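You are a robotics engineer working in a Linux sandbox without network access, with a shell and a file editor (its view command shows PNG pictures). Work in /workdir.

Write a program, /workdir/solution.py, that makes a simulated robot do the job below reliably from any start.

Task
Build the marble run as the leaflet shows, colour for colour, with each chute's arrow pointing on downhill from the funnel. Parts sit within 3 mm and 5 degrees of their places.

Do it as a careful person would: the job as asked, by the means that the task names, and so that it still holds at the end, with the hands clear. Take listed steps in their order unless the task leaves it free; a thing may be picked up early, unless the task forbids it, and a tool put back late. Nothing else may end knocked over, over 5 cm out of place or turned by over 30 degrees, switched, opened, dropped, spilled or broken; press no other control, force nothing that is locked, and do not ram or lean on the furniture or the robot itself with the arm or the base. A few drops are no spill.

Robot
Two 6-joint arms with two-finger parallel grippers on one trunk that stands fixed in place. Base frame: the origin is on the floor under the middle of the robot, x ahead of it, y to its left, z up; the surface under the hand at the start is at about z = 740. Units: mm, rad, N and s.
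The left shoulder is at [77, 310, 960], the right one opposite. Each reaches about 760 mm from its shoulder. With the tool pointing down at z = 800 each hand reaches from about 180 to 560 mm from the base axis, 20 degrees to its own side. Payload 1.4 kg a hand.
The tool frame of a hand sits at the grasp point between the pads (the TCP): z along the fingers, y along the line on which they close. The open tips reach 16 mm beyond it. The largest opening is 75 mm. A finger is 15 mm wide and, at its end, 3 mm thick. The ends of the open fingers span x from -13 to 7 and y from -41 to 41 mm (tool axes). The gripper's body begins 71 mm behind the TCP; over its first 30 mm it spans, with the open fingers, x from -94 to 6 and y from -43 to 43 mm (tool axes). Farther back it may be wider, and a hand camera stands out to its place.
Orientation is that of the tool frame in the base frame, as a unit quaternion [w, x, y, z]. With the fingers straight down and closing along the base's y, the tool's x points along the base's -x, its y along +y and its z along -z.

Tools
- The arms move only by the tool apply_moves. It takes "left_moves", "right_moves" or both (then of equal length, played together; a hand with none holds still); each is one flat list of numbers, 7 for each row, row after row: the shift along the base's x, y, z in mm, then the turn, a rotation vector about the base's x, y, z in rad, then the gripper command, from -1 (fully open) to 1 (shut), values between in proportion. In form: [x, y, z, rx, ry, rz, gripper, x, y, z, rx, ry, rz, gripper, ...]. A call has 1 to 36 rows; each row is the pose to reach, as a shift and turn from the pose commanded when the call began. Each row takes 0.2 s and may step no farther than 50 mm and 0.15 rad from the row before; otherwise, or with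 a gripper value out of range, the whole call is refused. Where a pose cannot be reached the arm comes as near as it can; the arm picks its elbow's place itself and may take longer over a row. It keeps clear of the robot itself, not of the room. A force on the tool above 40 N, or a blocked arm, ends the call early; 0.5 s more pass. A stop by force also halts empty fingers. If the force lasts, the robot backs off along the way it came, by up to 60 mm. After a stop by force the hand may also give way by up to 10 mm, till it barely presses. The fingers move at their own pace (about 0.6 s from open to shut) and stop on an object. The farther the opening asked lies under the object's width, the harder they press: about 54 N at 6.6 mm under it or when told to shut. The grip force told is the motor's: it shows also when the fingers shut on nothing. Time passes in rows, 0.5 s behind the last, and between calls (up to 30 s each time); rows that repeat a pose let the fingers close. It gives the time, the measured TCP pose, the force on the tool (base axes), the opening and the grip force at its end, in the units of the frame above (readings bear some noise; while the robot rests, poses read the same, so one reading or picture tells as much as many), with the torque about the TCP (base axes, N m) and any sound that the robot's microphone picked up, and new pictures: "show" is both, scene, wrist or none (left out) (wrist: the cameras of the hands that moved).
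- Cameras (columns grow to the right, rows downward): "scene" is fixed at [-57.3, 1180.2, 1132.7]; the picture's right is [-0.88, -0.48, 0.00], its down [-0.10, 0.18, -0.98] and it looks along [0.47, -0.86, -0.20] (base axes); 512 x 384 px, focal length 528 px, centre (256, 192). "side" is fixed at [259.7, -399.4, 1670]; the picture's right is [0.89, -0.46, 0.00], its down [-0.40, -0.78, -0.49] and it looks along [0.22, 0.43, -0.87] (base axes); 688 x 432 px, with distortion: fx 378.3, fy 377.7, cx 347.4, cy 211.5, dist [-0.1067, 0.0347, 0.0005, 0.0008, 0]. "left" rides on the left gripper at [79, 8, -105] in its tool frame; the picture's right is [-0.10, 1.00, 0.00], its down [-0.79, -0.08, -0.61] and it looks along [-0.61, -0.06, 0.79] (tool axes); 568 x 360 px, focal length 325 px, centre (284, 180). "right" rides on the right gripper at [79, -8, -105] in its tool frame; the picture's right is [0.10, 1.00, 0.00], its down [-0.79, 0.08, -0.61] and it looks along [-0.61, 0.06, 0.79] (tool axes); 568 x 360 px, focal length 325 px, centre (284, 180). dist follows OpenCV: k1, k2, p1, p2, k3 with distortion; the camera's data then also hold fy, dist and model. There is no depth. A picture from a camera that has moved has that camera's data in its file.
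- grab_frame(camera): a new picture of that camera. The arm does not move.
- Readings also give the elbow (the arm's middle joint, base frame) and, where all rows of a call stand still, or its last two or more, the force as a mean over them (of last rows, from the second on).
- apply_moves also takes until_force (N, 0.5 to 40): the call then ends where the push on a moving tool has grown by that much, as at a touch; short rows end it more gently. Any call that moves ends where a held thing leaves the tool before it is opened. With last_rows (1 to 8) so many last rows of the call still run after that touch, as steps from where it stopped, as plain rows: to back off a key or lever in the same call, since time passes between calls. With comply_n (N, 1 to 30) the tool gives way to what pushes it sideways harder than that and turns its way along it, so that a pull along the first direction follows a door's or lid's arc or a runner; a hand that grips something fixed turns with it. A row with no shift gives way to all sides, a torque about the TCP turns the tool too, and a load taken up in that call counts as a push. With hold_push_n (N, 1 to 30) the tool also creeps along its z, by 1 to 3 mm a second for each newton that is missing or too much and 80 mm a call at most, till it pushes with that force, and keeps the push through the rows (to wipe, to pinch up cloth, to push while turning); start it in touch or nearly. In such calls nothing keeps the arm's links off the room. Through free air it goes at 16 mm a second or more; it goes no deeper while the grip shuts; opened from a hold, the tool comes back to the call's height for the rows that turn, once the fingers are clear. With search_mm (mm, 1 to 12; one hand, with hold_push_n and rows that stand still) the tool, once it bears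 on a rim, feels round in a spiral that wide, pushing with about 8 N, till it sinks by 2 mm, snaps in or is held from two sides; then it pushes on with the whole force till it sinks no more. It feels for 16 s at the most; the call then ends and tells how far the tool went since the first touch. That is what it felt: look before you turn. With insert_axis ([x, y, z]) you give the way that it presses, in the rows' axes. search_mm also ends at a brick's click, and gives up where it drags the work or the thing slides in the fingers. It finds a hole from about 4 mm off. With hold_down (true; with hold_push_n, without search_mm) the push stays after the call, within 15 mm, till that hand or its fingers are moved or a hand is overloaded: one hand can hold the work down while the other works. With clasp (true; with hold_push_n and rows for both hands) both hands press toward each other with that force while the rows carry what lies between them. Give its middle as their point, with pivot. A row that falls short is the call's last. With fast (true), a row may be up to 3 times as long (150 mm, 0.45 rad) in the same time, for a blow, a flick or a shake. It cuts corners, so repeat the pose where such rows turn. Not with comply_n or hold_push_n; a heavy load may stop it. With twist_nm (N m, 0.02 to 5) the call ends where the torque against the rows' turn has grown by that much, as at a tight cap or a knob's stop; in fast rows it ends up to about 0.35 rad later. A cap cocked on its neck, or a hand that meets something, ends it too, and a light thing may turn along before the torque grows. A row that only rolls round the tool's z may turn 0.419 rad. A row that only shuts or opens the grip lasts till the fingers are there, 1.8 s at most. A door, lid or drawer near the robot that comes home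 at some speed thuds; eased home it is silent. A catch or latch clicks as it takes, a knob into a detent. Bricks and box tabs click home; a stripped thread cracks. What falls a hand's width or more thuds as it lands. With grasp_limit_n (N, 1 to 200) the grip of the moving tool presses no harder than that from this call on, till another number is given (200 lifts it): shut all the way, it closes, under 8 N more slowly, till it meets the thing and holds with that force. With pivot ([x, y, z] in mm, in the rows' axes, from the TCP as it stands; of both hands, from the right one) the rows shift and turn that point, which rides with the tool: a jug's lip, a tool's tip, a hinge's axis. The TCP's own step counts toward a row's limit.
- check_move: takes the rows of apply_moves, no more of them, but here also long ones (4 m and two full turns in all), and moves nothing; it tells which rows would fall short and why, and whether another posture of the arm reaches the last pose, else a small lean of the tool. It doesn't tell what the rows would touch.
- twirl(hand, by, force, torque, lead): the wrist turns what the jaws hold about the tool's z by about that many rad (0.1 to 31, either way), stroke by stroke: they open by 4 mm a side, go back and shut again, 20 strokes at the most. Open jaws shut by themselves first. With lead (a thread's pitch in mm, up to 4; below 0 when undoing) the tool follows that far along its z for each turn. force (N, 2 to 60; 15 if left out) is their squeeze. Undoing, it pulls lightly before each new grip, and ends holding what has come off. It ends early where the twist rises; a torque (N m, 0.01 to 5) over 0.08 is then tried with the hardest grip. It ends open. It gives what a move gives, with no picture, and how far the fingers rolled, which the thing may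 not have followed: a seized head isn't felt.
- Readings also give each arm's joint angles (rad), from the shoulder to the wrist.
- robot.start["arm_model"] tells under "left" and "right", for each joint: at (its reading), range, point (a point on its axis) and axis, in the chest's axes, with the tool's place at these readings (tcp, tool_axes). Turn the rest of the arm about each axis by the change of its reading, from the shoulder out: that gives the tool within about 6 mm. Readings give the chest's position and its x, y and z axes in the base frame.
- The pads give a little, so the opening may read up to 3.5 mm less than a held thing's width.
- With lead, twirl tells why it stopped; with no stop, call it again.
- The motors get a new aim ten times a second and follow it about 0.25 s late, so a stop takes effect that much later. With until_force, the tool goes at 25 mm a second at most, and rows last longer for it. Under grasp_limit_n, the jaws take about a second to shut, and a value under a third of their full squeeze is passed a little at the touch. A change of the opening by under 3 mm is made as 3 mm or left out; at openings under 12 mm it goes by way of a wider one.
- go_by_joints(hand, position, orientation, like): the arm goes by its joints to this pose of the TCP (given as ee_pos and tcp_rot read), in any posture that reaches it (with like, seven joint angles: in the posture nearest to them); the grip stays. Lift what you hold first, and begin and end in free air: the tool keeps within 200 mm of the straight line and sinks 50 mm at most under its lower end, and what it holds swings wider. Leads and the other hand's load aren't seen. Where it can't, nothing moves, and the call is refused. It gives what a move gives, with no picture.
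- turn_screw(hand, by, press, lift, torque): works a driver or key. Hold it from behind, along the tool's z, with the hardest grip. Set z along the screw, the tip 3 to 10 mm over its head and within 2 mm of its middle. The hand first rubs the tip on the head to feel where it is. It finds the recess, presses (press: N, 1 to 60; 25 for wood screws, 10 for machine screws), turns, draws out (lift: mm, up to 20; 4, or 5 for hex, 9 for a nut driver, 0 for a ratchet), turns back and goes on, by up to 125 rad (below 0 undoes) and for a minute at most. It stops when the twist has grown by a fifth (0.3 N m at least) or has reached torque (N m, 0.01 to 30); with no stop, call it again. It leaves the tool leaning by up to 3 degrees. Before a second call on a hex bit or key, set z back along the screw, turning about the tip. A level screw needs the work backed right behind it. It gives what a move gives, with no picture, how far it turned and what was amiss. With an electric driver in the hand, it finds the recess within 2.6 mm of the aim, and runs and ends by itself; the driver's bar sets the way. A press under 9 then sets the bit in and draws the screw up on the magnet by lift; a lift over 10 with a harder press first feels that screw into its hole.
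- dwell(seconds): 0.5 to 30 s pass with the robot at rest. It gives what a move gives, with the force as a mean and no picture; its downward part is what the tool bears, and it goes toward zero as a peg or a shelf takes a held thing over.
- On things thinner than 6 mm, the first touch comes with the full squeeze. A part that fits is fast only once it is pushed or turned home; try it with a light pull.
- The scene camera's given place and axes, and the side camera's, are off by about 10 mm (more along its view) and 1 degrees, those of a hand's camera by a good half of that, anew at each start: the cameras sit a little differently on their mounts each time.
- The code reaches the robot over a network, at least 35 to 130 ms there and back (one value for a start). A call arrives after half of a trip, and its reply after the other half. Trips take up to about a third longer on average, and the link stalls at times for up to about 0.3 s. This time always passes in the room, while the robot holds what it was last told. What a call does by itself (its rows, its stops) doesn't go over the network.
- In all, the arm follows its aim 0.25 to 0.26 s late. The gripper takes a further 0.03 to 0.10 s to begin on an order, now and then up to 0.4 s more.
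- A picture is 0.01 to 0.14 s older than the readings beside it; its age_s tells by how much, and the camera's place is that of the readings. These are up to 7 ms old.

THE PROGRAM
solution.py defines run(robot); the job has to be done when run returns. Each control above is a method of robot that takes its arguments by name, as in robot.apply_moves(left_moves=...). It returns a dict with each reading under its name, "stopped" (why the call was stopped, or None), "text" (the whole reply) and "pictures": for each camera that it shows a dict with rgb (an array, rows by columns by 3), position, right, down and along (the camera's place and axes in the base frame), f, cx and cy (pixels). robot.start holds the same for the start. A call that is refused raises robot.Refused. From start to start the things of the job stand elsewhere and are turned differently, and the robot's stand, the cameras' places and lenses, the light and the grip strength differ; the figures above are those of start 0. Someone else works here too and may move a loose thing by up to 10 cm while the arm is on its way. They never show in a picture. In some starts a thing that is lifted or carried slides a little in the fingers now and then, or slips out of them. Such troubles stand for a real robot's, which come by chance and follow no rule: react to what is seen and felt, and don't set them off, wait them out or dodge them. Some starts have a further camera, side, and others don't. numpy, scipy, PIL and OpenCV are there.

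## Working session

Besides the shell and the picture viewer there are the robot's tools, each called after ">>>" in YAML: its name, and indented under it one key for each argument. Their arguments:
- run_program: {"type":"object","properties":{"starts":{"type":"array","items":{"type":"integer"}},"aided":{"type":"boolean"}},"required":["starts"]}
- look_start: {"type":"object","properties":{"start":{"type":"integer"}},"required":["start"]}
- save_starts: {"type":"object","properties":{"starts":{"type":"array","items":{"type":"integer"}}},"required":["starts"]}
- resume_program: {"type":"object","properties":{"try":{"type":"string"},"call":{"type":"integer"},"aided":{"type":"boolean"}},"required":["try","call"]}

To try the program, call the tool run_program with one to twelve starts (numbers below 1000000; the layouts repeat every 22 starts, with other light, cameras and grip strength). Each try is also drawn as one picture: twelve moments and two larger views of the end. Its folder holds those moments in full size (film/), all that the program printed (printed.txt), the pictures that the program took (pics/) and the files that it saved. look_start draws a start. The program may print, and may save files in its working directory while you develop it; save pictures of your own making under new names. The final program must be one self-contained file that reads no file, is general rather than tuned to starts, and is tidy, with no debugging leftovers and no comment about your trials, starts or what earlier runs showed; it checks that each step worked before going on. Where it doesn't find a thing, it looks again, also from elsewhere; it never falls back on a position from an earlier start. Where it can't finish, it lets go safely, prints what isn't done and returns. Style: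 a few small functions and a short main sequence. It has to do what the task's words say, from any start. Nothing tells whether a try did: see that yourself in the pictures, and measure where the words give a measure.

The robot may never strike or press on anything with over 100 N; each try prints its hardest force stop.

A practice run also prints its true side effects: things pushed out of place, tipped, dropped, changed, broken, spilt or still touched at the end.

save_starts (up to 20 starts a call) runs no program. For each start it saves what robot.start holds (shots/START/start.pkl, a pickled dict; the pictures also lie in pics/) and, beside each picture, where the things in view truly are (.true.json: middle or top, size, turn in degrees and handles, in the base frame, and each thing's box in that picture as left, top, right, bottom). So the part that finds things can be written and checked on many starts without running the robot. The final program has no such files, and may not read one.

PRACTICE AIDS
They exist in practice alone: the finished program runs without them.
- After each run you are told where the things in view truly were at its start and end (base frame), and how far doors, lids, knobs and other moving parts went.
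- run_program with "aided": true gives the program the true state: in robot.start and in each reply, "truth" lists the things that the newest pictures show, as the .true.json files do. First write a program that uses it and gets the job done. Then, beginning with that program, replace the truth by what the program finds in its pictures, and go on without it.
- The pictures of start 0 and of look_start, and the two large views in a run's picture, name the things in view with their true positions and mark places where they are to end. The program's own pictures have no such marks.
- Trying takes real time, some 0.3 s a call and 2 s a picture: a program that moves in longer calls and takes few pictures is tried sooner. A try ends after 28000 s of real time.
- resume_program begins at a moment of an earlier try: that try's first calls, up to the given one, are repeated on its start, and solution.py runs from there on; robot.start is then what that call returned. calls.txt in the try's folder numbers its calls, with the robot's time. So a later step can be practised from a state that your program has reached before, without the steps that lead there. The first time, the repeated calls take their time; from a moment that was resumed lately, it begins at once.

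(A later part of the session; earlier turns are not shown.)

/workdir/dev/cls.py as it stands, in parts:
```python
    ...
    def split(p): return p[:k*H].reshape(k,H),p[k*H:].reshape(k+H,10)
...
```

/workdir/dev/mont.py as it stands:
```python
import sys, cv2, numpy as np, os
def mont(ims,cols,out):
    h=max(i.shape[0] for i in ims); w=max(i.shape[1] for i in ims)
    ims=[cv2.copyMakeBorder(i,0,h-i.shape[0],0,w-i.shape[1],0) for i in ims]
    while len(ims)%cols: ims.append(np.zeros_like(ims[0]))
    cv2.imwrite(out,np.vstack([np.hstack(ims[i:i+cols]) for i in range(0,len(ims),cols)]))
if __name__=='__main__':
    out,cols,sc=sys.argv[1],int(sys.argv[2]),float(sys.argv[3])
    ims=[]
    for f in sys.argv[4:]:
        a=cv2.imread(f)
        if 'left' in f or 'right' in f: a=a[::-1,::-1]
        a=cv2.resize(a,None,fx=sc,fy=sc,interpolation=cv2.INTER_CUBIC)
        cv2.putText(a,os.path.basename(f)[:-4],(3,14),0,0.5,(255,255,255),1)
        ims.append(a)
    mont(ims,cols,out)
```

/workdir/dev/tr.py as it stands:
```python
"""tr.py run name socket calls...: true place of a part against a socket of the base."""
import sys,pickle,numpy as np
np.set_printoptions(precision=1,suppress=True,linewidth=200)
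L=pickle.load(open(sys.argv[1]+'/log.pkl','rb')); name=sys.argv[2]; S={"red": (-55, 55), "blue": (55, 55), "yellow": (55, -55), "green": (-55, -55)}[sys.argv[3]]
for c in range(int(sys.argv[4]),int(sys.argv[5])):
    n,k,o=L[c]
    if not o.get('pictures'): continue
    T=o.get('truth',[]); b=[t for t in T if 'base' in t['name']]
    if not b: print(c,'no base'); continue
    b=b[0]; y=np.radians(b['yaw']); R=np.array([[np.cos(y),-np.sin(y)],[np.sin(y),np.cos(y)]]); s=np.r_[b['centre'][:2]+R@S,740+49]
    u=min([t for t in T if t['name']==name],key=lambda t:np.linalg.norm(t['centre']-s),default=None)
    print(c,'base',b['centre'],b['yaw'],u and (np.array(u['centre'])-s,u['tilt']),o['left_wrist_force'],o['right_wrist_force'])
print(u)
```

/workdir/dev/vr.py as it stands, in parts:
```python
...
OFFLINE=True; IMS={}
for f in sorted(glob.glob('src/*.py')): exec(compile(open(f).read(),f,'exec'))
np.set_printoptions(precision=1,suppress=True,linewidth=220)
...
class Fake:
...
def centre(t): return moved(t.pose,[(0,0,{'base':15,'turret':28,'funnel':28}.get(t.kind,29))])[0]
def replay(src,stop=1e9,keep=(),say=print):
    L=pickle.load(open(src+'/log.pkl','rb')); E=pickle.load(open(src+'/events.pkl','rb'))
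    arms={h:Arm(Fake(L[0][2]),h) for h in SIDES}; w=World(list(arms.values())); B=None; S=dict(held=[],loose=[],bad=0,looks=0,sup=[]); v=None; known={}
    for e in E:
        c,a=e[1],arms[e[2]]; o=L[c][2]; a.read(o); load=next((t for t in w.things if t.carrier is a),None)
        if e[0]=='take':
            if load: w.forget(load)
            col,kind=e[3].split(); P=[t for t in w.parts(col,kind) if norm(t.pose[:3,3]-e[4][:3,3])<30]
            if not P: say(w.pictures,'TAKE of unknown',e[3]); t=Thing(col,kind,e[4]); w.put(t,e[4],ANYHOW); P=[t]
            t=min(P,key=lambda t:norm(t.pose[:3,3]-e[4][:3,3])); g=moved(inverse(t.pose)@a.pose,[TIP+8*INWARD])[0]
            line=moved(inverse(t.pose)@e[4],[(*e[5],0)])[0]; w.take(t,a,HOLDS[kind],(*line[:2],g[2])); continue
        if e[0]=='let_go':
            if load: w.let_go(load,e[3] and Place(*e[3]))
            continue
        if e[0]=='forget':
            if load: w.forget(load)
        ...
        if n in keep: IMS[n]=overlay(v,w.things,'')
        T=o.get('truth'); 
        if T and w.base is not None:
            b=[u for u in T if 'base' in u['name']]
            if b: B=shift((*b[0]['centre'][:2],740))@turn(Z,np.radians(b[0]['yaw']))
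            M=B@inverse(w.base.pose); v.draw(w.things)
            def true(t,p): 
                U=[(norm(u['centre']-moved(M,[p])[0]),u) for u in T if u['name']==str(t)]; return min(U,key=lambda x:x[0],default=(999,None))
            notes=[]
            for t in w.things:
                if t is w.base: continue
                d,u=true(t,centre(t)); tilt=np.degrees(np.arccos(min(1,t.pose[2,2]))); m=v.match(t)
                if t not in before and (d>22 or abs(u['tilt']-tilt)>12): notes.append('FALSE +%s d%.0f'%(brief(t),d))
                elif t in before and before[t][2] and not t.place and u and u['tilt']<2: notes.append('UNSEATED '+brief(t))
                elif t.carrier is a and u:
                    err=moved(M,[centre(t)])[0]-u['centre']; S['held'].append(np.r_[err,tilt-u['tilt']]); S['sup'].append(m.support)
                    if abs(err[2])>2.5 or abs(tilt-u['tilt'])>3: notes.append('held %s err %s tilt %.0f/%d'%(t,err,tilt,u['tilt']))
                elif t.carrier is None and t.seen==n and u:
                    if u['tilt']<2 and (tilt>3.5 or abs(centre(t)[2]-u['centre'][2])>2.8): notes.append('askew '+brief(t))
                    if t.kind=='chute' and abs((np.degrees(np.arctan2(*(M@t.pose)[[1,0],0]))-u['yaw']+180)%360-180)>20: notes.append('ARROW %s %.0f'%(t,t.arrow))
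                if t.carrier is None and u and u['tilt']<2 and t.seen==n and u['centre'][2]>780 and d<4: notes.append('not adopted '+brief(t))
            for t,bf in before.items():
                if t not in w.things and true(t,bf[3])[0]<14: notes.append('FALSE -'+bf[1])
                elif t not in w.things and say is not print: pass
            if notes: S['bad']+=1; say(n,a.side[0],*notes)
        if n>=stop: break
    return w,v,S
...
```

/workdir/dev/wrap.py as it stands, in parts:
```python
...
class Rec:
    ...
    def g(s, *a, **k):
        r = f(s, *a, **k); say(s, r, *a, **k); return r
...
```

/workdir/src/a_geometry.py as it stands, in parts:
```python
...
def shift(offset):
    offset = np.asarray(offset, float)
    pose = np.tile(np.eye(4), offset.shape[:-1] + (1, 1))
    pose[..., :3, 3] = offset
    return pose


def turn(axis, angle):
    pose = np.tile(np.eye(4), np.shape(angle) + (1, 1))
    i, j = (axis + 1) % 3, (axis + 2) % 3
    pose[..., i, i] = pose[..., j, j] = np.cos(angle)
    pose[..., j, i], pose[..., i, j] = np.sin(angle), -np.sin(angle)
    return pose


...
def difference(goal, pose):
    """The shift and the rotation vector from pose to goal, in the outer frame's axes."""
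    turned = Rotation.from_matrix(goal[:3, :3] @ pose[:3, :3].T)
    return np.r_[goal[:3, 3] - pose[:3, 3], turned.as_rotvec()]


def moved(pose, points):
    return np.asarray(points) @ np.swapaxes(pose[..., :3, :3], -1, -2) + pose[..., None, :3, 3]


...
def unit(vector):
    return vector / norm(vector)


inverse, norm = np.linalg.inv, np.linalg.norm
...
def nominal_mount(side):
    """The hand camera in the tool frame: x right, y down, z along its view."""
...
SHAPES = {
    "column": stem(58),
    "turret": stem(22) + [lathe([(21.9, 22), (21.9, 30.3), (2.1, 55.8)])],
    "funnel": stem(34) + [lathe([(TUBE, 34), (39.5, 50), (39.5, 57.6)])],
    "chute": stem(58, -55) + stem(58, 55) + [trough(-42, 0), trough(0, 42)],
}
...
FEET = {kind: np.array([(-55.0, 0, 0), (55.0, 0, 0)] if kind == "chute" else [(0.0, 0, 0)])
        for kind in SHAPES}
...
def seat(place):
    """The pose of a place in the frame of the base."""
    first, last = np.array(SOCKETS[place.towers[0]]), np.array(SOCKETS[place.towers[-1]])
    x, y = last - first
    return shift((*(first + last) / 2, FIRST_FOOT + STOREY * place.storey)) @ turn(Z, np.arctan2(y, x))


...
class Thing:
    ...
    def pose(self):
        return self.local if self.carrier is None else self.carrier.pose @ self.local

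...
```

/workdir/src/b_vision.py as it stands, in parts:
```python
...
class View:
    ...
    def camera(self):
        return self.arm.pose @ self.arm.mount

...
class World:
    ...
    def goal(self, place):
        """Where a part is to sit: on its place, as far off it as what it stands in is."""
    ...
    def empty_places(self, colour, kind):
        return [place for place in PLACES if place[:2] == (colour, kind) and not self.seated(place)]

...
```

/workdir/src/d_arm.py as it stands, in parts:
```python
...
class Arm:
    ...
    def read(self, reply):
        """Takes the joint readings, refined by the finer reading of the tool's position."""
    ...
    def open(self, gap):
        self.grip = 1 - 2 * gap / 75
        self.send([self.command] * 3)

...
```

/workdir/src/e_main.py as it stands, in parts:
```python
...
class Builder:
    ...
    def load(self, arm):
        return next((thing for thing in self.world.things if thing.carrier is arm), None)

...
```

View /workdir/tmp/m.png

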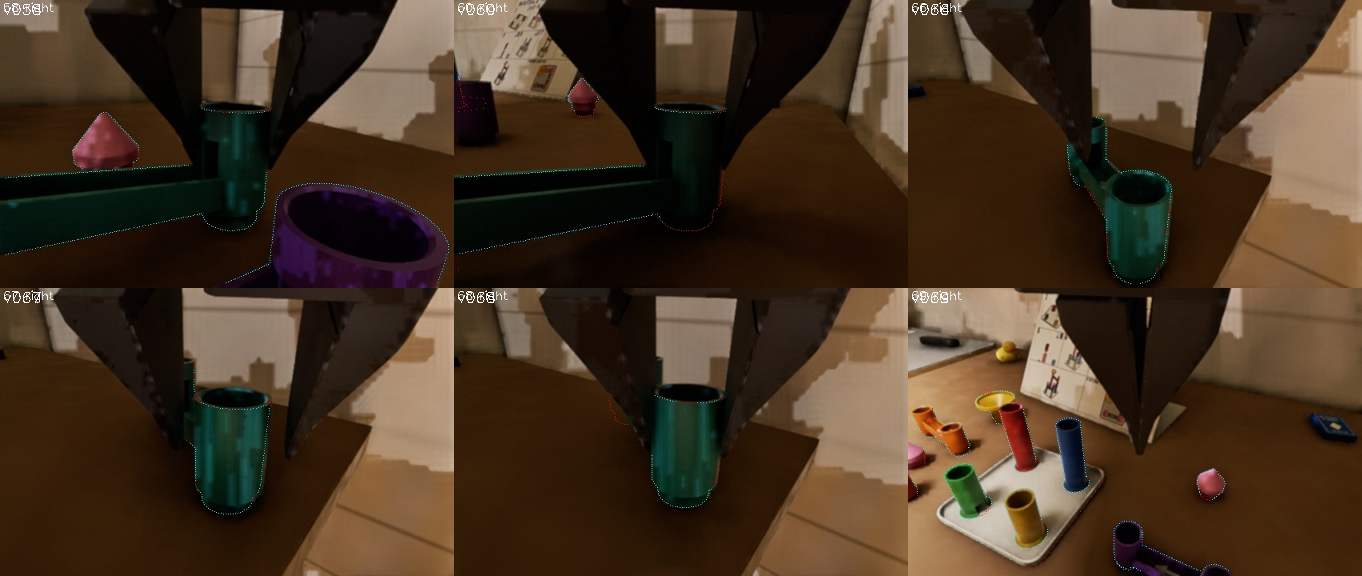

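```bash
cd /workdir; for s in 1 2 4; do echo == $s; grep -E 'PLAN|TROUBLE|CARRIED|!' runs/021_start$s/ev.txt | sed -E 's/ call [0-9]+//; s/margins/m/' | awk '/^PLAN/{printf "%s\n",l; l=$0; next}{l=l " |" $0}END{print l}' | sed -E 's/ +/ /g; s/CARRIED [a-z]+ [a-z]+\([^)]*\)//' | cut -c6-190; done
```

```text
== 1

t37 red column(426,94,739) left cost 10 pitch 45 z 38 to [677.1 67.5 760.5] (('red',), 0) m 0.63 0.43 |TROUBLE the red column is not where it was
t51 red column(396,38,739) left cost 10 pitch 45 z 38 to [676.6 67.9 760.6] (('red',), 0) m 0.67 0.43 |  seated [-0.4 -1.7 -0.5]
t90 blue column(418,-105,740) right cost 9 pitch 38 z 39 to [630. -32.6 760.5] (('blue',), 0) m 0.68 0.46 |  seated [0.7 0.2 0.4]
t137 yellow column(483,-338,740) right cost 9 pitch 31 z 51 to [530.5 12.7 761. ] (('yellow',), 0) m 0.91 0.81 |  seated [ 0.5 -0.2 -1.1]
t173 green column(522,210,739) left cost 9 pitch 31 z 51 to [575.4 113.3 760.8] (('green',), 0) m 1.17 0.94 |  seated [ 0.5 -0.9 -0.3]
t214 blue column(468,281,740) left cost 10 pitch 48 z 37 to [630.1 -32.3 808.1] (('blue',), 1) m 0.54 0.48 |  seated [-0.5 0.1 -0.6]
t252 red column(490,355,740) left cost 10 pitch 48 z 37 to [676.1 67. 808.1] (('red',), 1) m 0.64 0.50 |  seated [ 0.5 -1.2 -0.6]
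t294 teal chute(626,-193,740) right cost 10 pitch 27 z 43 to [ 510. -360. 740.] None m 0.41 1.11 |  staged 
t342 teal chute(507,-359,741) right cost 10 pitch 27 z 43 to [553.2 63.2 808.8] (('yellow', 'green'), 1) m 0.93 0.53 |  seated [ 0.8 0.1 -0.5]
t384 red column(736,-131,739) right cost 14 pitch 64 z 56 to [675.9 68.4 856.1] (('red',), 2) m 0.71 0.32 |  seated [ 0.2 0.3 -1. ]
t415 purple chute(529,-228,739) right cost 10 pitch 36 z 53 to [580.8 -9.6 856.6] (('blue', 'yellow'), 2) m 1.12 0.72 |  seated [-1. -1.1 -0.7]
t460 orange chute(611,293,739) left cost 11 pitch 54 z 50 to [653.8 17.2 903.7] (('red', 'blue'), 3) m 0.99 0.45 |  seated [ 0. -0.3 -0.6]
t524 pink turret(729,-208,739) right cost 11 pitch 52 z 28 to [631. -34.4 951.5] (('blue',), 4) m 0.57 0.57 |  seated [ 0.6 -1.6 -0.1]
t586 pink turret(543,274,740) left cost 9 pitch 31 z 30 to [576. 112.2 856.7] (('green',), 2) m 1.18 0.78 |  seated [-0.2 -1.1 -0.4]
t624 pink turret(451,-245,739) right cost 10 pitch 38 z 30 to [533.1 11.6 904.8] (('yellow',), 3) m 0.64 0.74 |  seated [-0.4 0. -0.6]
t664 yellow funnel(734,241,739) left cost 11 pitch 58 z 62 to [677. 66.4 951.8] (('red',), 4) m 0.77 0.41 |TROUBLE there is no room for the hand at the yellow funnel
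t693 yellow funnel(679,63,964) left cost 8 pitch 53 z 64 to [600. 210. 740.] None m 0.16 1.05 |  staged 
t709 yellow funnel(602,209,740) left cost 11 pitch 58 z 62 to [677.3 65.9 952.1] (('red',), 4) m 0.85 0.41 |  seated [ 0.2 2.8 -0.2]
== 2

t40 red column(690,-114,740) right cost 16 pitch 64 z 56 to [682.4 79.1 760.3] (('red',), 0) m 0.79 0.29 |  seated [-2. 0.5 0.2]
t82 blue column(469,286,740) left cost 10 pitch 48 z 37 to [640.2 -27.9 760.2] (('blue',), 0) m 0.50 0.48 |  seated [-0.1 -0.7 -1. ]
t127 yellow column(455,-279,740) right cost 9 pitch 31 z 51 to [538.7 10.6 760.6] (('yellow',), 0) m 0.82 0.63 |  seated [-0.3 -0.2 -1.4]
t177 green column(495,212,740) left cost 9 pitch 31 z 51 to [576.1 113.5 760.5] (('green',), 0) m 0.97 0.94 |  seated [-0.1 -0.9 -1.7]
t226 blue column(434,-42,740) right cost 10 pitch 45 z 38 to [641.7 -27.5 808.3] (('blue',), 1) m 0.84 0.40 |  seated [ 1.4 -0.2 0. ]
t270 red column(450,385,739) left cost 10 pitch 48 z 37 to [679.6 75.7 808. ] (('red',), 1) m 0.47 0.50 |  seated [ 0.4 0.3 -0.8]
t319 teal chute(581,-225,739) right cost 19 pitch 54 z 40 to [557.6 61.7 808.5] (('yellow', 'green'), 1) m 0.49 0.23 |TROUBLE the teal chute does not go down
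t468 teal chute(561,61,826) right cost 11 pitch 59 z 41 to [480. 300. 740.] None m 0.55 0.59 |  staged 
t487 yellow column(538,4,758 tilt10) left cost 9 pitch 31 z 51 to [538.1 12.4 760.6] (('yellow',), 0) m 1.00 0.87 |TROUBLE the hand does not get to the yellow column
t515 teal chute(479,297,740) left cost 10 pitch 27 z 43 to [555.9 63.8 808.3] (('yellow', 'green'), 1) m 1.18 0.59 |  seated [-0.4 0.1 0.3]
t552 red column(433,117,739) left cost 10 pitch 50 z 49 to [678.5 79.7 856.3] (('red',), 2) m 0.53 0.46 |  seated [-0.2 -0.2 -1.4]
t595 purple chute(514,-181,740) right cost 10 pitch 36 z 53 to [589.3 -5.4 856.4] (('blue', 'yellow'), 2) m 1.14 0.58 |  seated [-0.4 -0.8 -0.4]
t636 orange chute(602,268,739) left cost 11 pitch 54 z 50 to [660.9 26.4 904. ] (('red', 'blue'), 3) m 0.91 0.39 |  seated [ 0. 1.5 -0.3]
t689 pink turret(743,-227,739) right cost 12 pitch 54 z 32 to [641.4 -24.7 952.3] (('blue',), 4) m 0.40 0.41 |  seated [ 1.5 -0.7 0.3]
t741 pink turret(415,198,740) left cost 9 pitch 31 z 30 to [574.2 115.8 856.6] (('green',), 2) m 0.62 0.81 |  seated [-0.5 -0.4 -0.7]
t795 pink turret(413,-146,739) left cost 9 pitch 38 z 30 to [538.1 14.3 904.6] (('yellow',), 3) m 1.06 0.81 |  seated [-0.8 -0.3 -0.2]
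t838 yellow funnel(695,272,739) left cost 11 pitch 58 z 62 to [678.4 78.2 952.3] (('red',), 4) m 1.04 0.46 |  seated [0.3 0.6 0.2]
== 4

t37 red column(492,395,739) left cost 9 pitch 38 z 39 to [612.6 110.1 760.4] (('red',), 0) m 0.91 0.56 |  seated [-0.8 -0.5 -1.3]
t85 blue column(462,-114,740) right cost 10 pitch 45 z 50 to [633.2 1.9 760.5] (('blue',), 0) m 0.74 0.57 |TROUBLE the blue column does not go down
t177 blue column(632,0,777) right cost 8 pitch 45 z 49 to [450. -90. 740.] None m 0.50 0.74 |  staged 
t192 blue column(448,-89,739) right cost 10 pitch 45 z 38 to [629.9 0.2 760.6] (('blue',), 0) m 0.74 0.60 |  seated [-0.2 -0.4 -1.3]
t241 yellow column(481,-270,740) right cost 9 pitch 31 z 51 to [522.4 -20.9 761.1] (('yellow',), 0) m 0.89 1.00 |  seated [ 0.2 0.1 -0.7]
t282 green column(551,206,740) left cost 9 pitch 31 z 51 to [503.2 87.7 761.2] (('green',), 0) m 0.84 0.91 |  seated [-0.6 -0.8 -0.5]
t331 blue column(412,320,740) left cost 10 pitch 48 z 37 to [631. -0.6 808.5] (('blue',), 1) m 0.35 0.34 |  seated [-0.6 -0.3 -0.5]
t377 red column(606,-103,739) right cost 11 pitch 54 z 48 to [612. 107.1 808.4] (('red',), 1) m 1.07 0.40 |  seated [ 0.3 -1. 0.5]
t433 teal chute(622,-225,739) right cost 10 pitch 27 z 43 to [ 540. -300. 740.] None m 0.54 0.74 |  staged 
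t468 teal chute(539,-299,740) right cost 10 pitch 27 z 43 to [513.6 32.3 808.8] (('yellow', 'green'), 1) m 1.07 0.73 |  seated [-0.7 0.4 -1. ]
t521 red column(452,228,740) left cost 9 pitch 38 z 39 to [612.7 107.6 856.6] (('red',), 2) m 0.71 0.43 |  seated [ 0.4 -0.7 -0.9]
t563 purple chute(544,-179,740) right cost 11 pitch 27 z 43 to [577.8 -9.5 856.9] (('blue', 'yellow'), 2) m 0.86 0.46 |  seated [-0.3 0. -0.6]
t611 orange chute(603,331,739) left cost 11 pitch 45 z 59 to [621.9 53.2 904.2] (('red', 'blue'), 3) m 0.90 0.52 |  seated [ 0.1 0.5 -0.7]
t704 pink turret(729,-222,740) right cost 11 pitch 52 z 28 to [632.6 -0.1 952.3] (('blue',), 4) m 0.59 0.37 |  seated [ 0.5 -0.7 -0.5]
t752 pink turret(534,323,740) left cost 9 pitch 31 z 30 to [503.3 87.8 857.1] (('green',), 2) m 1.07 0.93 |  seated [-1.2 -1.3 -0.3]
t802 pink turret(469,-183,740) right cost 9 pitch 31 z 30 to [523.7 -18.9 904.6] (('yellow',), 3) m 0.89 0.67 |  seated [-0.7 -1.2 -0.3]
t848 yellow funnel(686,275,739) left cost 10 pitch 48 z 64 to [613.4 107.5 952.4] (('red',), 4) m 0.54 0.49 |  seated [-0.2 -1. -0.8]
```

```bash
cd /workdir; awk '/^PLAN t85 /{f=1} /^PLAN t177/{f=0} f' runs/021_start4/ev.txt | cut -c1-170 | tail -n +12 | head -44; python dev/tr.py runs/021_start4 "blue column" blue 50 110 | cut -c1-110 | sed 's/array//'
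```

```text
   picked gap 34.9
    move 26 rows [168.7 115.9  36.1] err [-1.   1.6 -0.8] bend 0.75
  look 19 (call 57) r 0.2s corr [-0.3 -0.6 -1.3] 0.3deg held s0.95 chg 0.1mm 0.4deg viserr [-1.5  3.1 -1.2]
    move 3 rows [  3.1  -0.9 -12.8] err [-2.6 -1.6 -3.9] bend 0.76
  look 20 (call 59) r 0.1s corr [-1.1  2.6 -0.6] 0.4deg held s1.00 chg 0.7mm 0.3deg viserr [-1.6  3.8 -2.2]
    move 2 rows [ 2.  -1.1  0.9] err [-1.   0.3  0.1] bend 0.76
    move 2 rows [ 1.2 -0.1  0.7] err [-0.7  1.   0.4] bend 0.76
    move 2 rows [ 0.4 -0.6  0. ] err [-0.2 -0.2 -0.6] bend 0.76
  look 21 (call 63) r 0.1s corr [ 0.9 -1.5 -0.3] 0.2deg held s0.99 chg 0.2mm 0.2deg viserr [-1.   3.3 -2.1]
    move 2 rows [-0.4  0.7 -0. ] err [-0.  -0.1  0.2] bend 0.76
  look 22 (call 65) r 0.1s corr [-0.1 -0.1 -0.5] 0.1deg held s1.00 chg 0.1mm 0.1deg viserr [-1.5  3.9 -2.3]
   homed 0.6 [ 0.3  0.5 -0.2  0.1 -0.2  0. ]
    move 3 rows [-1.3 -0.7 -6.7] err [-0.7  0.4  0.9] bend 0.77
    move 3 rows [ 1.9 -0.7 -8.5] err [2.6 0.4 5.4] bend 0.77
  look 23 (call 68) r 0.1s corr [-0.3  1.3  1.2] 0.2deg held s1.00 chg 0.4mm 0.6deg viserr [-1.3  4.1 -2.6]
    move 3 rows [ 0.  0. 16.] err [-1.  -0.3 -4.5] bend 0.74
    move 1 rows [ 0.2 -0.4  0.1] err [ 0.2  0.7 -0.3] bend 0.77
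  look 24 (call 71) r 0.1s corr [ 0.9 -2.2 -1.7] 0.2deg held s0.95 chg 0.4mm 0.6deg viserr [-1.2  3.  -1.8]
    move 2 rows [-1.6  0.8 -0.8] err [-2.  -0.9 -2.1] bend 0.77
    move 2 rows [1.7 1.  1.3] err [0.4 0.3 0.4] bend 0.77
  look 25 (call 74) r 0.1s corr [0.3 0.1 0.5] 0.1deg held s1.00 chg 0.3mm 0.2deg viserr [-1.1  2.8 -2.9]
    move 2 rows [-0.9 -0.5 -0.7] err [-1.4 -0.8 -0.6] bend 0.77
    move 2 rows [1.5 0.8 1.2] err [-0.1 -0.5  0.4] bend 0.77
  look 26 (call 77) r 0.1s corr [ 0.2  0.1 -0.2] 0.1deg held s0.96 chg 0.1mm 0.2deg viserr [-1.3  3.6 -2.2]
   homed 0.5 [ 0.5  0.  -0.2 -0.1 -0.1  0. ]
    move 3 rows [-1.5 -0.9 -7.7] err [-0.1 -0.3  0.4] bend 0.77
    move 3 rows [ 0.9  0.4 -8. ] err [2.1 0.5 5.6] bend 0.76
  look 27 (call 80) r 0.1s corr [-0.   1.   1.5] 0.1deg held s0.99 chg 0.4mm 0.5deg viserr [-1.3  3.2 -2.2]
    move 3 rows [ 0.  0. 16.] err [-0.6 -1.  -3.2] bend 0.74
    move 1 rows [-1.9 -0.3 -1.6] err [0.7 0.8 0.5] bend 0.79
  look 28 (call 83) r 0.1s corr [ 0.5 -1.4 -2. ] 0.2deg held s1.00 chg 0.4mm 0.5deg viserr [-0.5  3.2 -2.7]
    move 2 rows [-1.4  0.  -0.9] err [-1.4 -2.4 -2. ] bend 0.80
    move 2 rows [1.4 1.9 1.4] err [ 0.3 -0.9  0.5] bend 0.80
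    move 2 rows [-0.3  0.6  0. ] err [ 0.7 -0.7 -0. ] bend 0.80
    move 2 rows [-0.3  0.6  0. ] err [ 0.1 -0.4 -0. ] bend 0.80
  look 29 (call 88) r 0.1s corr [-0.8  2.2  0.7] 0.3deg held s1.00 chg 0.2mm 0.4deg viserr [-1.2  3.6 -2.2]
    move 2 rows [ 0.4 -0.8 -0. ] err [-0.2  0.  -0.1] bend 0.80
  look 30 (call 90) r 0.1s corr [0.3 0.  0. ] 0.1deg held s1.00 chg 0.2mm 0.2deg viserr [-1.3  3.1 -2. ]
   homed 0.6 [-0.3 -0.4  0.2 -0.2 -0.2  0. ]
    move 4 rows [-1.8 -1.  -9. ] err [-0.4 -0.4  0.6] bend 0.80
    move 3 rows [ 1.9  0.8 -8.2] err [2.2 2.2 5.6] bend 0.78
  look 31 (call 93) r 0.1s corr [ 0.2 -0.1  0.9] 0.1deg held s0.97 chg 0.6mm 0.9deg viserr [-0.5  3.8 -3. ]
    move 3 rows [ 0. -0. 16.] err [ 0.3 -0.8 -0.6] bend 0.75
    move 1 rows [-0.5  1.  -3.4] err [0.8 0.9 1.6] bend 0.77
50 base [569.0, 44.0, 755.0] -79.0 (([-171.5, -115.5,  -20. ]), 0) [3.2, 0.2, 1.0] [0.4, 0.0, 2.9]
52 base [569.0, 44.0, 755.0] -79.0 (([-171.5, -115.5,  -20. ]), 0) [3.5, 1.2, 1.0] [-2.7, -1.7, 1.6]
55 base [569.0, 44.0, 755.0] -79.0 (([-171.5, -115.5,   -3. ]), 0) [2.8, 0.7, 0.3] [0.8, -0.1, -2.8]
57 base [569.0, 44.0, 755.0] -79.0 (([-4.5, -0.5, 31. ]), 0) [3.2, 1.0, 0.8] [1.0, 0.0, 2.0]
59 base [569.0, 44.0, 755.0] -79.0 (([-5.5,  0.5, 14. ]), 1) [2.8, 1.2, 1.3] [-0.6, -0.4, 2.0]
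63 base [569.0, 44.0, 755.0] -79.0 (([-2.5, -1.5, 15. ]), 2) [3.1, 0.9, 0.9] [0.8, -0.2, 0.3]
65 base [569.0, 44.0, 755.0] -79.0 (([-3.5, -1.5, 15. ]), 2) [2.6, 0.8, -0.6] [0.7, 1.2, 0.5]
68 base [569.0, 44.0, 755.0] -79.0 (([-1.5, -0.5,  8. ]), 2) [3.2, 1.4, 0.0] [-2.8, -0.4, 2.1]
71 base [568.0, 44.0, 755.0] -80.0 (([ 0.3, -2.4, 17. ]), 1) [2.6, 0.3, 0.6] [6.9, 4.0, -1.2]
74 base [568.0, 44.0, 755.0] -80.0 (([-0.7, -0.4, 17. ]), 0) [1.6, -0.5, 0.7] [1.8, 1.9, 0.6]
77 base [568.0, 44.0, 755.0] -80.0 (([-2.7, -1.4, 16. ]), 1) [1.6, 1.4, 1.1] [2.1, 0.2, 0.2]
80 base [568.0, 44.0, 755.0] -80.0 (([-0.7, -0.4,  8. ]), 1) [1.6, 0.2, -0.5] [-7.4, -4.7, 1.7]
83 base [567.0, 43.0, 755.0] -80.0 (([-1.7, -1.4, 18. ]), 1) [2.9, 1.1, 0.6] [8.9, 5.6, -1.4]
88 base [567.0, 43.0, 755.0] -80.0 (([-3.7, -0.4, 17. ]), 1) [1.3, 0.8, 0.5] [-0.5, 0.4, 0.1]
90 base [567.0, 43.0, 755.0] -80.0 (([-2.7, -1.4, 17. ]), 0) [2.1, 1.4, 1.1] [-0.6, -0.2, -0.6]
93 base [567.0, 43.0, 755.0] -80.0 (([-0.7,  0.6,  8. ]), 0) [1.2, -0.1, 0.5] [-6.8, -4.0, 1.6]
96 base [567.0, 43.0, 755.0] -80.0 (([ 0.3, -1.4, 18. ]), 1) [2.0, 0.7, -0.7] [8.7, 5.0, -1.2]
101 base [567.0, 43.0, 755.0] -80.0 (([-0.7,  1.6, 19. ]), 1) [2.8, -0.1, 0.4] [-4.1, -2.3, -0.7]
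103 base [567.0, 43.0, 755.0] -80.0 (([-0.7,  0.6, 18. ]), 0) [1.2, 0.8, -0.1] [2.6, 1.9, 0.3]
106 base [567.0, 43.0, 755.0] -80.0 (([-0.7, -0.4,  8. ]), 0) [2.7, 0.6, -0.2] [3.4, 2.6, 1.5]
109 base [566.0, 43.0, 755.0] -80.0 (([-3.7, -2.4, 19. ]), 1) [1.8, 0.5, 0.1] [8.7, 5.7, -0.1]
{'name': 'blue column', 'centre': [626.0, -4.0, 808.0], 'size': [35.0, 35.0, 58.0], 'yaw': -81.0, 'tilt': 1, '
```

```bash
cd /workdir; awk '/^PLAN t319 /{f=1} /^PLAN t515/{f=0} f' runs/021_start2/ev.txt | grep -v '^    move' | cut -c1-200 | head -50
```

```text
PLAN t319 call 183 teal chute(581,-225,739) right cost 19 pitch 54 z 40 to [557.6  61.7 808.5] (('yellow', 'green'), 1) margins 0.49 0.23
  look 64 (call 187) r 0.1s corr [ 2.4  0.2 -1. ] 0.2deg
  look 65 (call 189) r 0.1s corr [-0.6  0.7  0.5] 0.1deg
   homed 1.6 [-0.6 -1.2 -1. ]
  look 66 (call 192) r 0.1s corr [-0.2  0.2 -0.9] 0.1deg held s0.66 chg 2.5mm 2.1deg viserr [  3.1 -10.9   1.6]
   picked gap 34.6
  look 67 (call 195) r 0.3s corr [1.6 0.2 1.1] 0.5deg held s0.80 chg 9.7mm 7.8deg viserr [-2.9 -1.3 -3.6]
  look 68 (call 197) r 0.2s corr [-0.5  1.3 -0.5] 0.3deg held s0.97 chg 3.8mm 3.3deg viserr [-4.1 -1.9  0.5]
  look 69 (call 199) r 0.2s corr [ 2.5 -2.4  0.9] 0.3deg held s0.93 chg 0.3mm 0.6deg viserr [-4.8 -2.1  0.5]
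  look 70 (call 204) r 0.2s corr [-0.8  0.8 -0. ] 0.2deg held s0.97 chg 0.1mm 0.4deg viserr [-4.3 -1.2  0.9]
  look 71 (call 209) r 0.2s corr [ 0.3 -0.2  0.3] 0.0deg held s0.96 chg 0.1mm 0.2deg viserr [-3.9 -1.3  1. ]
  look 72 (call 214) r 0.2s corr [ 0.2 -0.3 -0.3] 0.0deg held s0.96 chg 0.1mm 0.1deg viserr [-3.4 -1.6  0.7]
   homed 0.4 [-0.2  0.1  0.  -0.3  0.1  0.1]
  look 73 (call 220) r 0.3s corr [ 0.4 -0.9  0.6] 0.2deg ?orange chute a457 v0.09 f0.49 s0.59 held s0.61 chg 6.3mm 4.8deg viserr [-2.7 -0.7 -4.3]
  look 74 (call 223) r 0.2s corr [-1.9  1.6 -1.7] 0.2deg held s0.97 chg 6.4mm 4.6deg viserr [-3.7 -0.9  0.8]
  look 75 (call 228) r 0.2s corr [ 1.8 -1.4  1.3] 0.2deg ?orange chute a291 v0.00 f0.26 s0.52 held s0.92 chg 0.2mm 0.5deg viserr [-3.6 -1.8  0.4]
  look 76 (call 233) r 0.2s corr [-0.4  0.5 -0.2] 0.0deg held s0.97 chg 0.2mm 0.5deg viserr [-3.9 -1.7  0.4]
   homed 0.7 [ 0.3  0.2  0.3  0.3  0.1 -0.4]
  look 77 (call 236) r 0.3s corr [ 0.5 -0.7  0.8] 0.1deg held s0.66 chg 6.5mm 5.0deg viserr [-2.6 -1.4 -4.8]
  look 78 (call 239) r 0.1s corr [-1.7  1.6 -1.6] 0.3deg ?orange chute a291 v0.00 f0.25 s0.43 held s0.97 chg 6.4mm 4.7deg viserr [-3.9 -1.2  0.6]
  look 79 (call 244) r 0.2s corr [ 0.7 -0.2  0.8] 0.1deg held s0.97 chg 0.1mm 0.4deg viserr [-3.9 -1.8  0.4]
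  look 80 (call 249) r 0.2s corr [-0.  -0.1  0.4] 0.1deg held s0.97 chg 0.1mm 0.1deg viserr [-4.2 -1.1  1.4]
  look 81 (call 254) r 0.1s corr [ 0.2 -1.  -0.5] 0.2deg held s0.95 chg 0.1mm 0.2deg viserr [-2.8 -1.3  0.9]
   homed 2.6 [-0.8  1.2  0.3 -1.3  1.3 -0.1]
  look 82 (call 261) r 0.3s corr [ 1.  -1.3  0.8] 0.3deg ?yellow column a7738 v0.58 f0.86 s0.56 held s0.62 chg 6.3mm 4.8deg viserr [-1.8 -0.8 -5.4]
  look 83 (call 264) r 0.2s corr [-2.6  2.7 -1.8] 0.3deg held s0.93 chg 6.5mm 4.7deg viserr [-3.7 -1.1  0.6]
  look 84 (call 269) r 0.2s corr [ 1.8 -1.7  1.1] 0.2deg held s0.94 chg 0.2mm 0.3deg viserr [-3.3 -1.3  1. ]
  look 85 (call 274) r 0.2s corr [-0.1  0.2 -0.1] 0.1deg held s0.95 chg 0.2mm 0.2deg viserr [-3.4 -0.6  0.9]
   homed 0.9 [-0.1  0.5  0.2 -0.4  0.6 -0.2]
  look 86 (call 277) r 0.3s corr [ 1.1 -1.1  1. ] 0.3deg ~yellow column(539,8,760)>yellow column(540,0,758 tilt6) held s0.69 chg 6.7mm 5.1deg viserr [-2.5 -0.4 -4.4]
  look 87 (call 280) r 0.2s corr [-2.3  4.1 -1.7] 0.2deg ~yellow column(540,0,758 tilt6)>yellow column(538,5,758 tilt9) ?orange chute a251 v0.00 f0.18 s0.25 held s0.98 chg 6.5mm 4.8deg viserr [-3.  -1
  look 88 (call 285) r 0.1s corr [ 1.4 -0.8  1.1] 0.2deg ?orange chute a294 v0.00 f0.06 s0.00 held s0.94 chg 0.0mm 0.1deg viserr [-3.2 -1.6  0.7]
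  look 89 (call 290) r 0.2s corr [-1.1  0.6 -0.1] 0.2deg held s0.96 chg 0.2mm 0.2deg viserr [-4.3 -1.4  1.2]
   homed 1.1 [-0.   0.2  0.6 -0.6  0.4 -0.4]
  look 90 (call 293) r 0.3s corr [ 0.3 -0.7  1. ] 0.2deg held s0.68 chg 6.5mm 5.0deg viserr [-3.6 -1.1 -4.3]
TROUBLE the teal chute does not go down
PLAN t468 call 294 teal chute(561,61,826) right cost 11 pitch 59 z 41 to [480. 300. 740.] None margins 0.55 0.59
  look 91 (call 297) r 0.1s corr [-2.7  2.6 -6.4] 1.1deg held s0.75 chg 5.7mm 4.3deg viserr [-6.6  0.5 -1.6]
  look 92 (call 299) r 0.1s corr [-1.8  1.4  0.3] 0.3deg held s0.71 chg 1.9mm 1.9deg viserr [-7.4 -0.1 -0.2]
  look 93 (call 301) r 0.1s corr [ 1.8 -1.7  0.3] 0.1deg held s0.91 chg 2.5mm 2.3deg viserr [-6.5 -0.7 -2.2]
  look 94 (call 303) r 0.2s corr [ 0.3  0.8 -0.7] 0.1deg
   CARRIED teal chute(479,297,740) staged 
PLAN t487 call 304 yellow column(538,4,758 tilt10) left cost 9 pitch 31 z 51 to [538.1  12.4 760.6] (('yellow',), 0) margins 1.00 0.87
  look 95 (call 309) l 0.2s corr [ 0.4  4.  -0.3] 0.6deg ?yellow column a8143 v0.96 f0.94 s0.47
  look 96 (call 311) l 0.2s corr [ 0.3 -0.1 -0.1] 0.1deg ~yellow column(539,3,758 tilt10)>yellow column(533,13,760)
  look 97 (call 314) l 0.2s corr [-0.6 -0.7 -0.9] 0.1deg
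  look 98 (call 318) l 0.1s corr [-0.4 -0.8  0.3] 0.1deg
   homed 0.5 [ 0.1 -0.1  0.5]
TROUBLE the hand does not get to the yellow column
```

```bash
cd /workdir; python - <<'EOF'
import pickle,glob,numpy as np
np.set_printoptions(precision=1,suppress=True,linewidth=200)
for s in range(0,12):
    st=pickle.load(open(f'shots/{s}/start.pkl','rb')); print(s,[(h,round(p['f'],1),p['cx'],p['cy']) for h,p in st['pictures'].items() if h in('left','right')],end=' ')
for f in sorted(glob.glob('src/*.py')): exec(open(f).read())
print()
for r in sorted(glob.glob('runs/02[01]*')):
    E=[e for e in pickle.load(open(r+'/events.pkl','rb')) if e[0]=='look']; M={e[2]:e[3] for e in E}
    print(r,[(lambda d:np.r_[d[:3],np.degrees(d[3:])])(difference(inverse(nominal_mount(h))@M[h],np.eye(4))) for h in M])
EOF
grep -E 'look 1[5-8] ' runs/021_start4/ev.txt | cut -c1-200; export OPENBLAS_NUM_THREADS=1; python dev/z1.py 021_start4:17:150:100:390:340 021_start4:22:150:100:390:340 021_start2:71:100:80:460:360
```

```text
0 [('right', 324.8, 284.0, 180.0), ('left', 324.8, 284.0, 180.0)] 1 [('right', 324.8, 284.0, 180.0), ('left', 324.8, 284.0, 180.0)] 2 [('right', 324.8, 284.0, 180.0), ('left', 324.8, 284.0, 180.0)] 3 [('right', 324.8, 284.0, 180.0), ('left', 324.8, 284.0, 180.0)] 4 [('right', 324.8, 284.0, 180.0), ('left', 324.8, 284.0, 180.0)] 5 [('right', 324.8, 284.0, 180.0), ('left', 324.8, 284.0, 180.0)] 6 [('right', 324.8, 284.0, 180.0), ('left', 324.8, 284.0, 180.0)] 7 [('right', 324.8, 284.0, 180.0), ('left', 324.8, 284.0, 180.0)] 8 [('right', 324.8, 284.0, 180.0), ('left', 324.8, 284.0, 180.0)] 9 [('right', 324.8, 284.0, 180.0), ('left', 324.8, 284.0, 180.0)] 10 [('right', 324.8, 284.0, 180.0), ('left', 324.8, 284.0, 180.0)] 11 [('right', 324.8, 284.0, 180.0), ('left', 324.8, 284.0, 180.0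)] 
runs/020_start0 [array([-0.8, -2.9, -9.9, -0.3,  0. , -0.8]), array([ 3.3,  0.8, -3.7,  0.1, -0.2,  0.4])]
runs/020_start1 [array([-3.3, -6.2, -5.9, -0.1,  0.6,  0.6]), array([-7.2,  1.8,  4.8, -0. ,  0.5, -0.4])]
runs/021_start1 [array([-4.5, -6. , -6.1, -0. ,  1. ,  0.4]), array([-7.2,  1.8,  4.8, -0. ,  0.5, -0.4])]
runs/021_start2 [array([-2.6, -0.7, -0.8,  0.2,  0.7, -0.4]), array([ 3.7, -3.7,  7.9,  0.1,  0.4, -0.1])]
runs/021_start3 [array([-3.6, -0.6, -6.5,  0.5,  0. ,  0.1]), array([ 2.4, -4.1,  8.2, -0.3,  0.1,  0.4])]
runs/021_start4 [array([ 5. ,  2.4, -8.7, -0.2, -0.7, -0.7]), array([ 1.9, -3.6,  2.5, -0.1,  0.9, -0.6])]
  look 15 (call 48) r 0.2s corr [ 1.6 -6.6 -3.5] 0.5deg
  look 16 (call 50) r 0.2s corr [-0.5  0.   0.4] 0.1deg ?white base a11810 v0.73 f0.78 s0.51
  look 17 (call 52) r 0.2s corr [-0.5  0.5 -0.2] 0.2deg ?white base a11359 v0.71 f0.76 s0.44
  look 18 (call 55) r 0.2s corr [-0.3  0.  -0.9] 0.1deg ?white base a13645 v0.80 f0.81 s0.56 held s0.93 chg 0.6mm 0.3deg viserr [ 0.4  2.4 -1.1]
```

View /workdir/tmp/m.png

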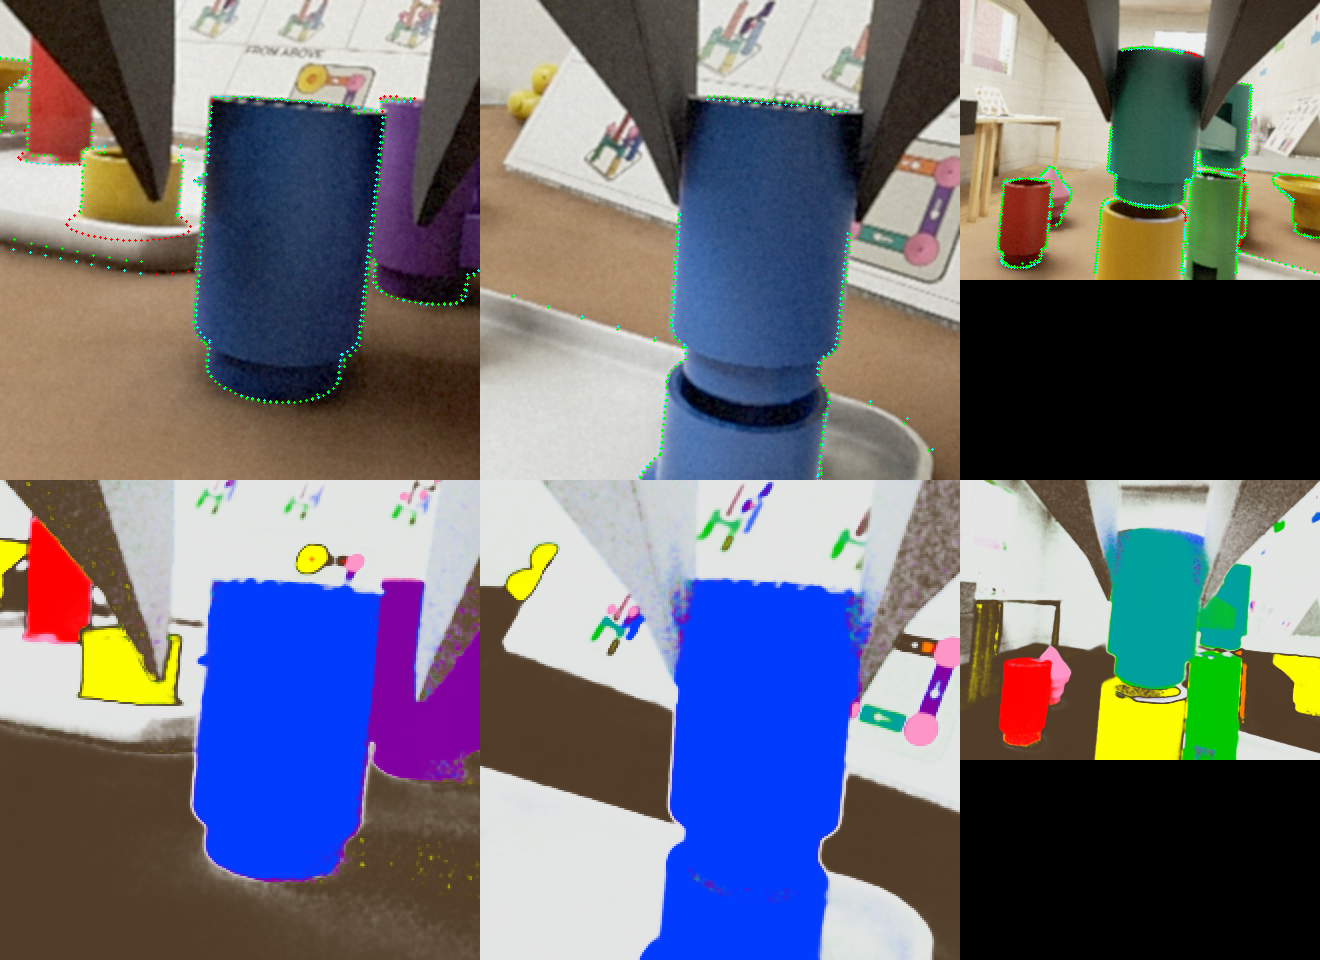

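```bash
cd /workdir; python - <<'EOF'
s=open('dev/vr.py').read()
s=s.replace("S=dict(held=[],","S=dict(ins=[],held=[],")
s=s.replace("""            notes=[]
""","""            notes=[]
            if load is not None and load in w.things and not e[4]:
                for pl in w.empty_places(load.colour,load.kind):
                    G=w.goal(pl); off=load.pose[:3,3]-G[:3,3]; d,u=true(load,centre(load))
                    if norm(off[:2])<8 and 6<off[2]<24 and u:
                        tg=B@seat(pl); F=moved(tg,FEET[pl.kind]); tops=[]
                        for x in T:
                            k=x['name'].split()[-1]
                            if k in('column','chute'): tops+=list(moved(shift(x['centre'])@turn(Z,np.radians(x['yaw'])),FEET[k]+(0,0,19)))
                        F=np.array([next((p for p in tops if norm(p-f)<6),f) for f in F]); h=28 if load.kind in('turret','funnel') else 29
                        err=centre(load)-G[:3,3]-(np.array(u['centre'])-F.mean(0)); r=unit((centre(load)-v.camera[:3,3])*(1,1,0))
                        yaw=(np.degrees(np.arctan2(*(inverse(G)@load.pose)[[1,0],0]))-(u['yaw']-np.degrees(np.arctan2(*(F[-1]-F[0])[[1,0]])))+180)%360-180 if load.kind=='chute' else 0
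                        S['ins'].append((S.get('takes',0),a.side[0],load.kind,n,err@r,np.cross(r,err)[2],err[2],yaw,np.degrees(np.arccos(-a.pose[2,2])),np.degrees(np.arccos(min(1,load.pose[2,2])))-u['tilt']))
""")
s=s.replace("            col,kind=e[3].split();","            S['takes']=S.get('takes',0)+1; col,kind=e[3].split();")
s=s.replace("for f in sorted(glob.glob('src/*.py')): exec(compile(open(f).read(),f,'exec'))","for f in sorted(glob.glob(os.environ.get('SRC','src')+'/*.py')): exec(compile(open(f).read(),f,'exec'))\nexec(os.environ.get('SET',''))")
open('dev/vr.py','w').write(s)
open('dev/vs.py','w').write('''"""vs.py [-v] runs...: insertion errors (range, side, height, yaw) in open-loop replay, two processes."""
import sys; sys.path.insert(0,'dev')
from vr import *
from multiprocessing import Pool
def one(src):
    N=[]; w,v,S=replay(src,say=lambda *a:N.append(' '.join(map(str,a)))); G={}
    for r in S['ins']: G.setdefault(r[:3],[]).append(r[3:])
    return src,[(k,g[0][0],np.mean(g,0)[1:]) for k,g in G.items()],N,len(w.things),sum(t.place is not None for t in w.things)
if __name__=='__main__':
    V='-v' in sys.argv; Nn='-n' in sys.argv; R=Pool(2).map(one,[a for a in sys.argv[1:] if a[0]!='-'],1); A=[]
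    for src,rows,N,nt,ns in R:
        if V:
            print(src[5:],nt,ns,len(N))
            for h in 'lr': print('  ',h,' '.join('%s%d/p%d:%.1f,%.1f,%.1f%s'%(k[2][:2],n,e[4],*e[:3],',y%.1f'%e[3] if k[2]=='chute' else '') for k,n,e in rows if k[1]==h))
        if Nn: print(src[5:],nt,ns,*[x[:130] for x in N[:8]],sep='\\n   ' if N else ' ')
        A+=[(k[2],*e) for k,n,e in rows]
    np.set_printoptions(precision=2)
    for kind in SHAPES:
        E=np.array([a[1:5] for a in A if a[0]==kind])
        if len(E): print(kind,len(E),'mean',E.mean(0),'rms',np.sqrt((E**2).mean(0)),'max',abs(E).max(0))
    print('notes',sum(len(r[2]) for r in R))
''')
EOF
export OPENBLAS_NUM_THREADS=1; time python dev/vs.py -v runs/020_start0 runs/021_*
```

```text
020_start0 15 10 2
   l co11/p39:-1.1,-0.6,-0.9 co19/p44:-0.0,-0.2,-0.4 co33/p47:-1.4,-0.1,-0.5 co43/p37:0.7,-0.2,-1.6 co50/p30:0.5,-0.5,-0.9 co66/p37:1.3,-0.2,-0.8 co73/p44:0.1,-0.6,0.1 ch126/p43:0.6,0.1,-0.6,y-0.1
   r co27/p30:-0.8,-0.8,-0.2 co59/p44:-0.2,-0.7,-0.5 ch90/p27:0.8,-0.7,-0.9,y1.0 co105/p59:0.3,-0.1,-0.0 ch115/p28:1.3,-0.6,-1.1,y-0.5
021_start1 15 14 7
   l co10/p44:-0.5,-0.2,-0.6 co36/p30:-0.6,0.8,-0.7 co43/p46:0.4,-0.4,-0.6 co53/p47:4.3,0.4,0.0 ch95/p54:1.8,-1.6,-1.0,y-0.1 tu118/p30:3.6,-0.3,-1.0 fu131/p55:3.8,0.9,0.0 fu141/p58:4.1,0.6,0.8
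   r co19/p37:-0.4,0.1,-0.0 co27/p30:0.0,-0.1,-0.8 ch68/p26:1.8,-0.4,-1.2,y-0.2 co77/p62:1.5,-0.4,0.1 ch85/p35:1.7,-1.0,-1.0,y0.3 tu106/p53:-3.8,0.2,2.1 tu125/p37:0.2,-0.8,0.6
021_start2 15 13 32
   l co21/p47:1.4,0.2,-0.1 co38/p30:-0.2,0.1,-2.0 co59/p48:4.2,0.1,-0.4 ch104/p28:-0.7,0.4,0.5,y-0.3 co112/p48:2.0,0.0,-0.8 ch129/p53:-0.9,0.2,-0.4,y1.9 tu150/p31:1.7,0.0,-1.1 tu159/p38:3.8,-0.3,-1.0 fu170/p58:2.2,0.3,4.0
   r co11/p63:-1.0,-0.0,0.6 co29/p30:1.6,0.7,-2.1 co50/p44:-1.7,0.2,1.1 ch67/p56:3.9,-0.3,0.5,y-0.2 ch121/p36:0.0,-0.7,-0.5,y0.1 tu141/p54:3.1,-0.6,1.0
021_start3 15 6 51
   l co9/p57:0.9,-1.3,-1.3 co16/p44:0.2,-1.5,0.4 co33/p30:0.6,0.9,-1.2 co42/p44:2.7,0.2,-1.4 co51/p37:2.2,-0.5,-1.1
   r co25/p31:1.3,0.5,-1.3
021_start4 15 14 17
   l co9/p38:0.7,0.3,-1.4 co68/p31:-0.7,-0.8,-0.7 co80/p48:5.8,-0.0,-1.7 co116/p38:2.3,0.6,-0.4 ch133/p45:1.3,1.0,-0.6,y-1.0 tu162/p31:1.7,0.0,-0.8 fu182/p47:3.5,0.6,-2.1
   r co20/p44:3.3,-0.1,-2.2 co45/p45:3.8,0.2,-1.6 co59/p30:1.8,-1.0,-2.6 co89/p52:1.6,-0.1,0.9 ch105/p25:-3.7,5.0,-0.0,y4.7 ch124/p27:-1.9,-0.8,1.3,y0.8 tu152/p51:4.4,0.3,-0.1 tu172/p31:2.9,-0.2,-0.7
column 38 mean [ 0.96 -0.13 -0.73  0.  ] rms [1.94 0.55 1.11 0.  ] max [5.78 1.48 2.64 0.  ]
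turret 9 mean [ 1.95 -0.19 -0.1   0.  ] rms [3.07 0.39 1.04 0.  ] max [4.36 0.83 2.06 0.  ]
funnel 4 mean [3.4  0.6  0.67 0.  ] rms [3.47 0.63 2.27 0.  ] max [4.1  0.89 3.95 0.  ]
chute 13 mean [ 0.47  0.04 -0.4   0.5 ] rms [1.93 1.57 0.84 1.5 ] max [3.95 5.   1.34 4.72]
notes 109
real	1m54.193s
user	3m7.870s
sys	0m1.885s
```

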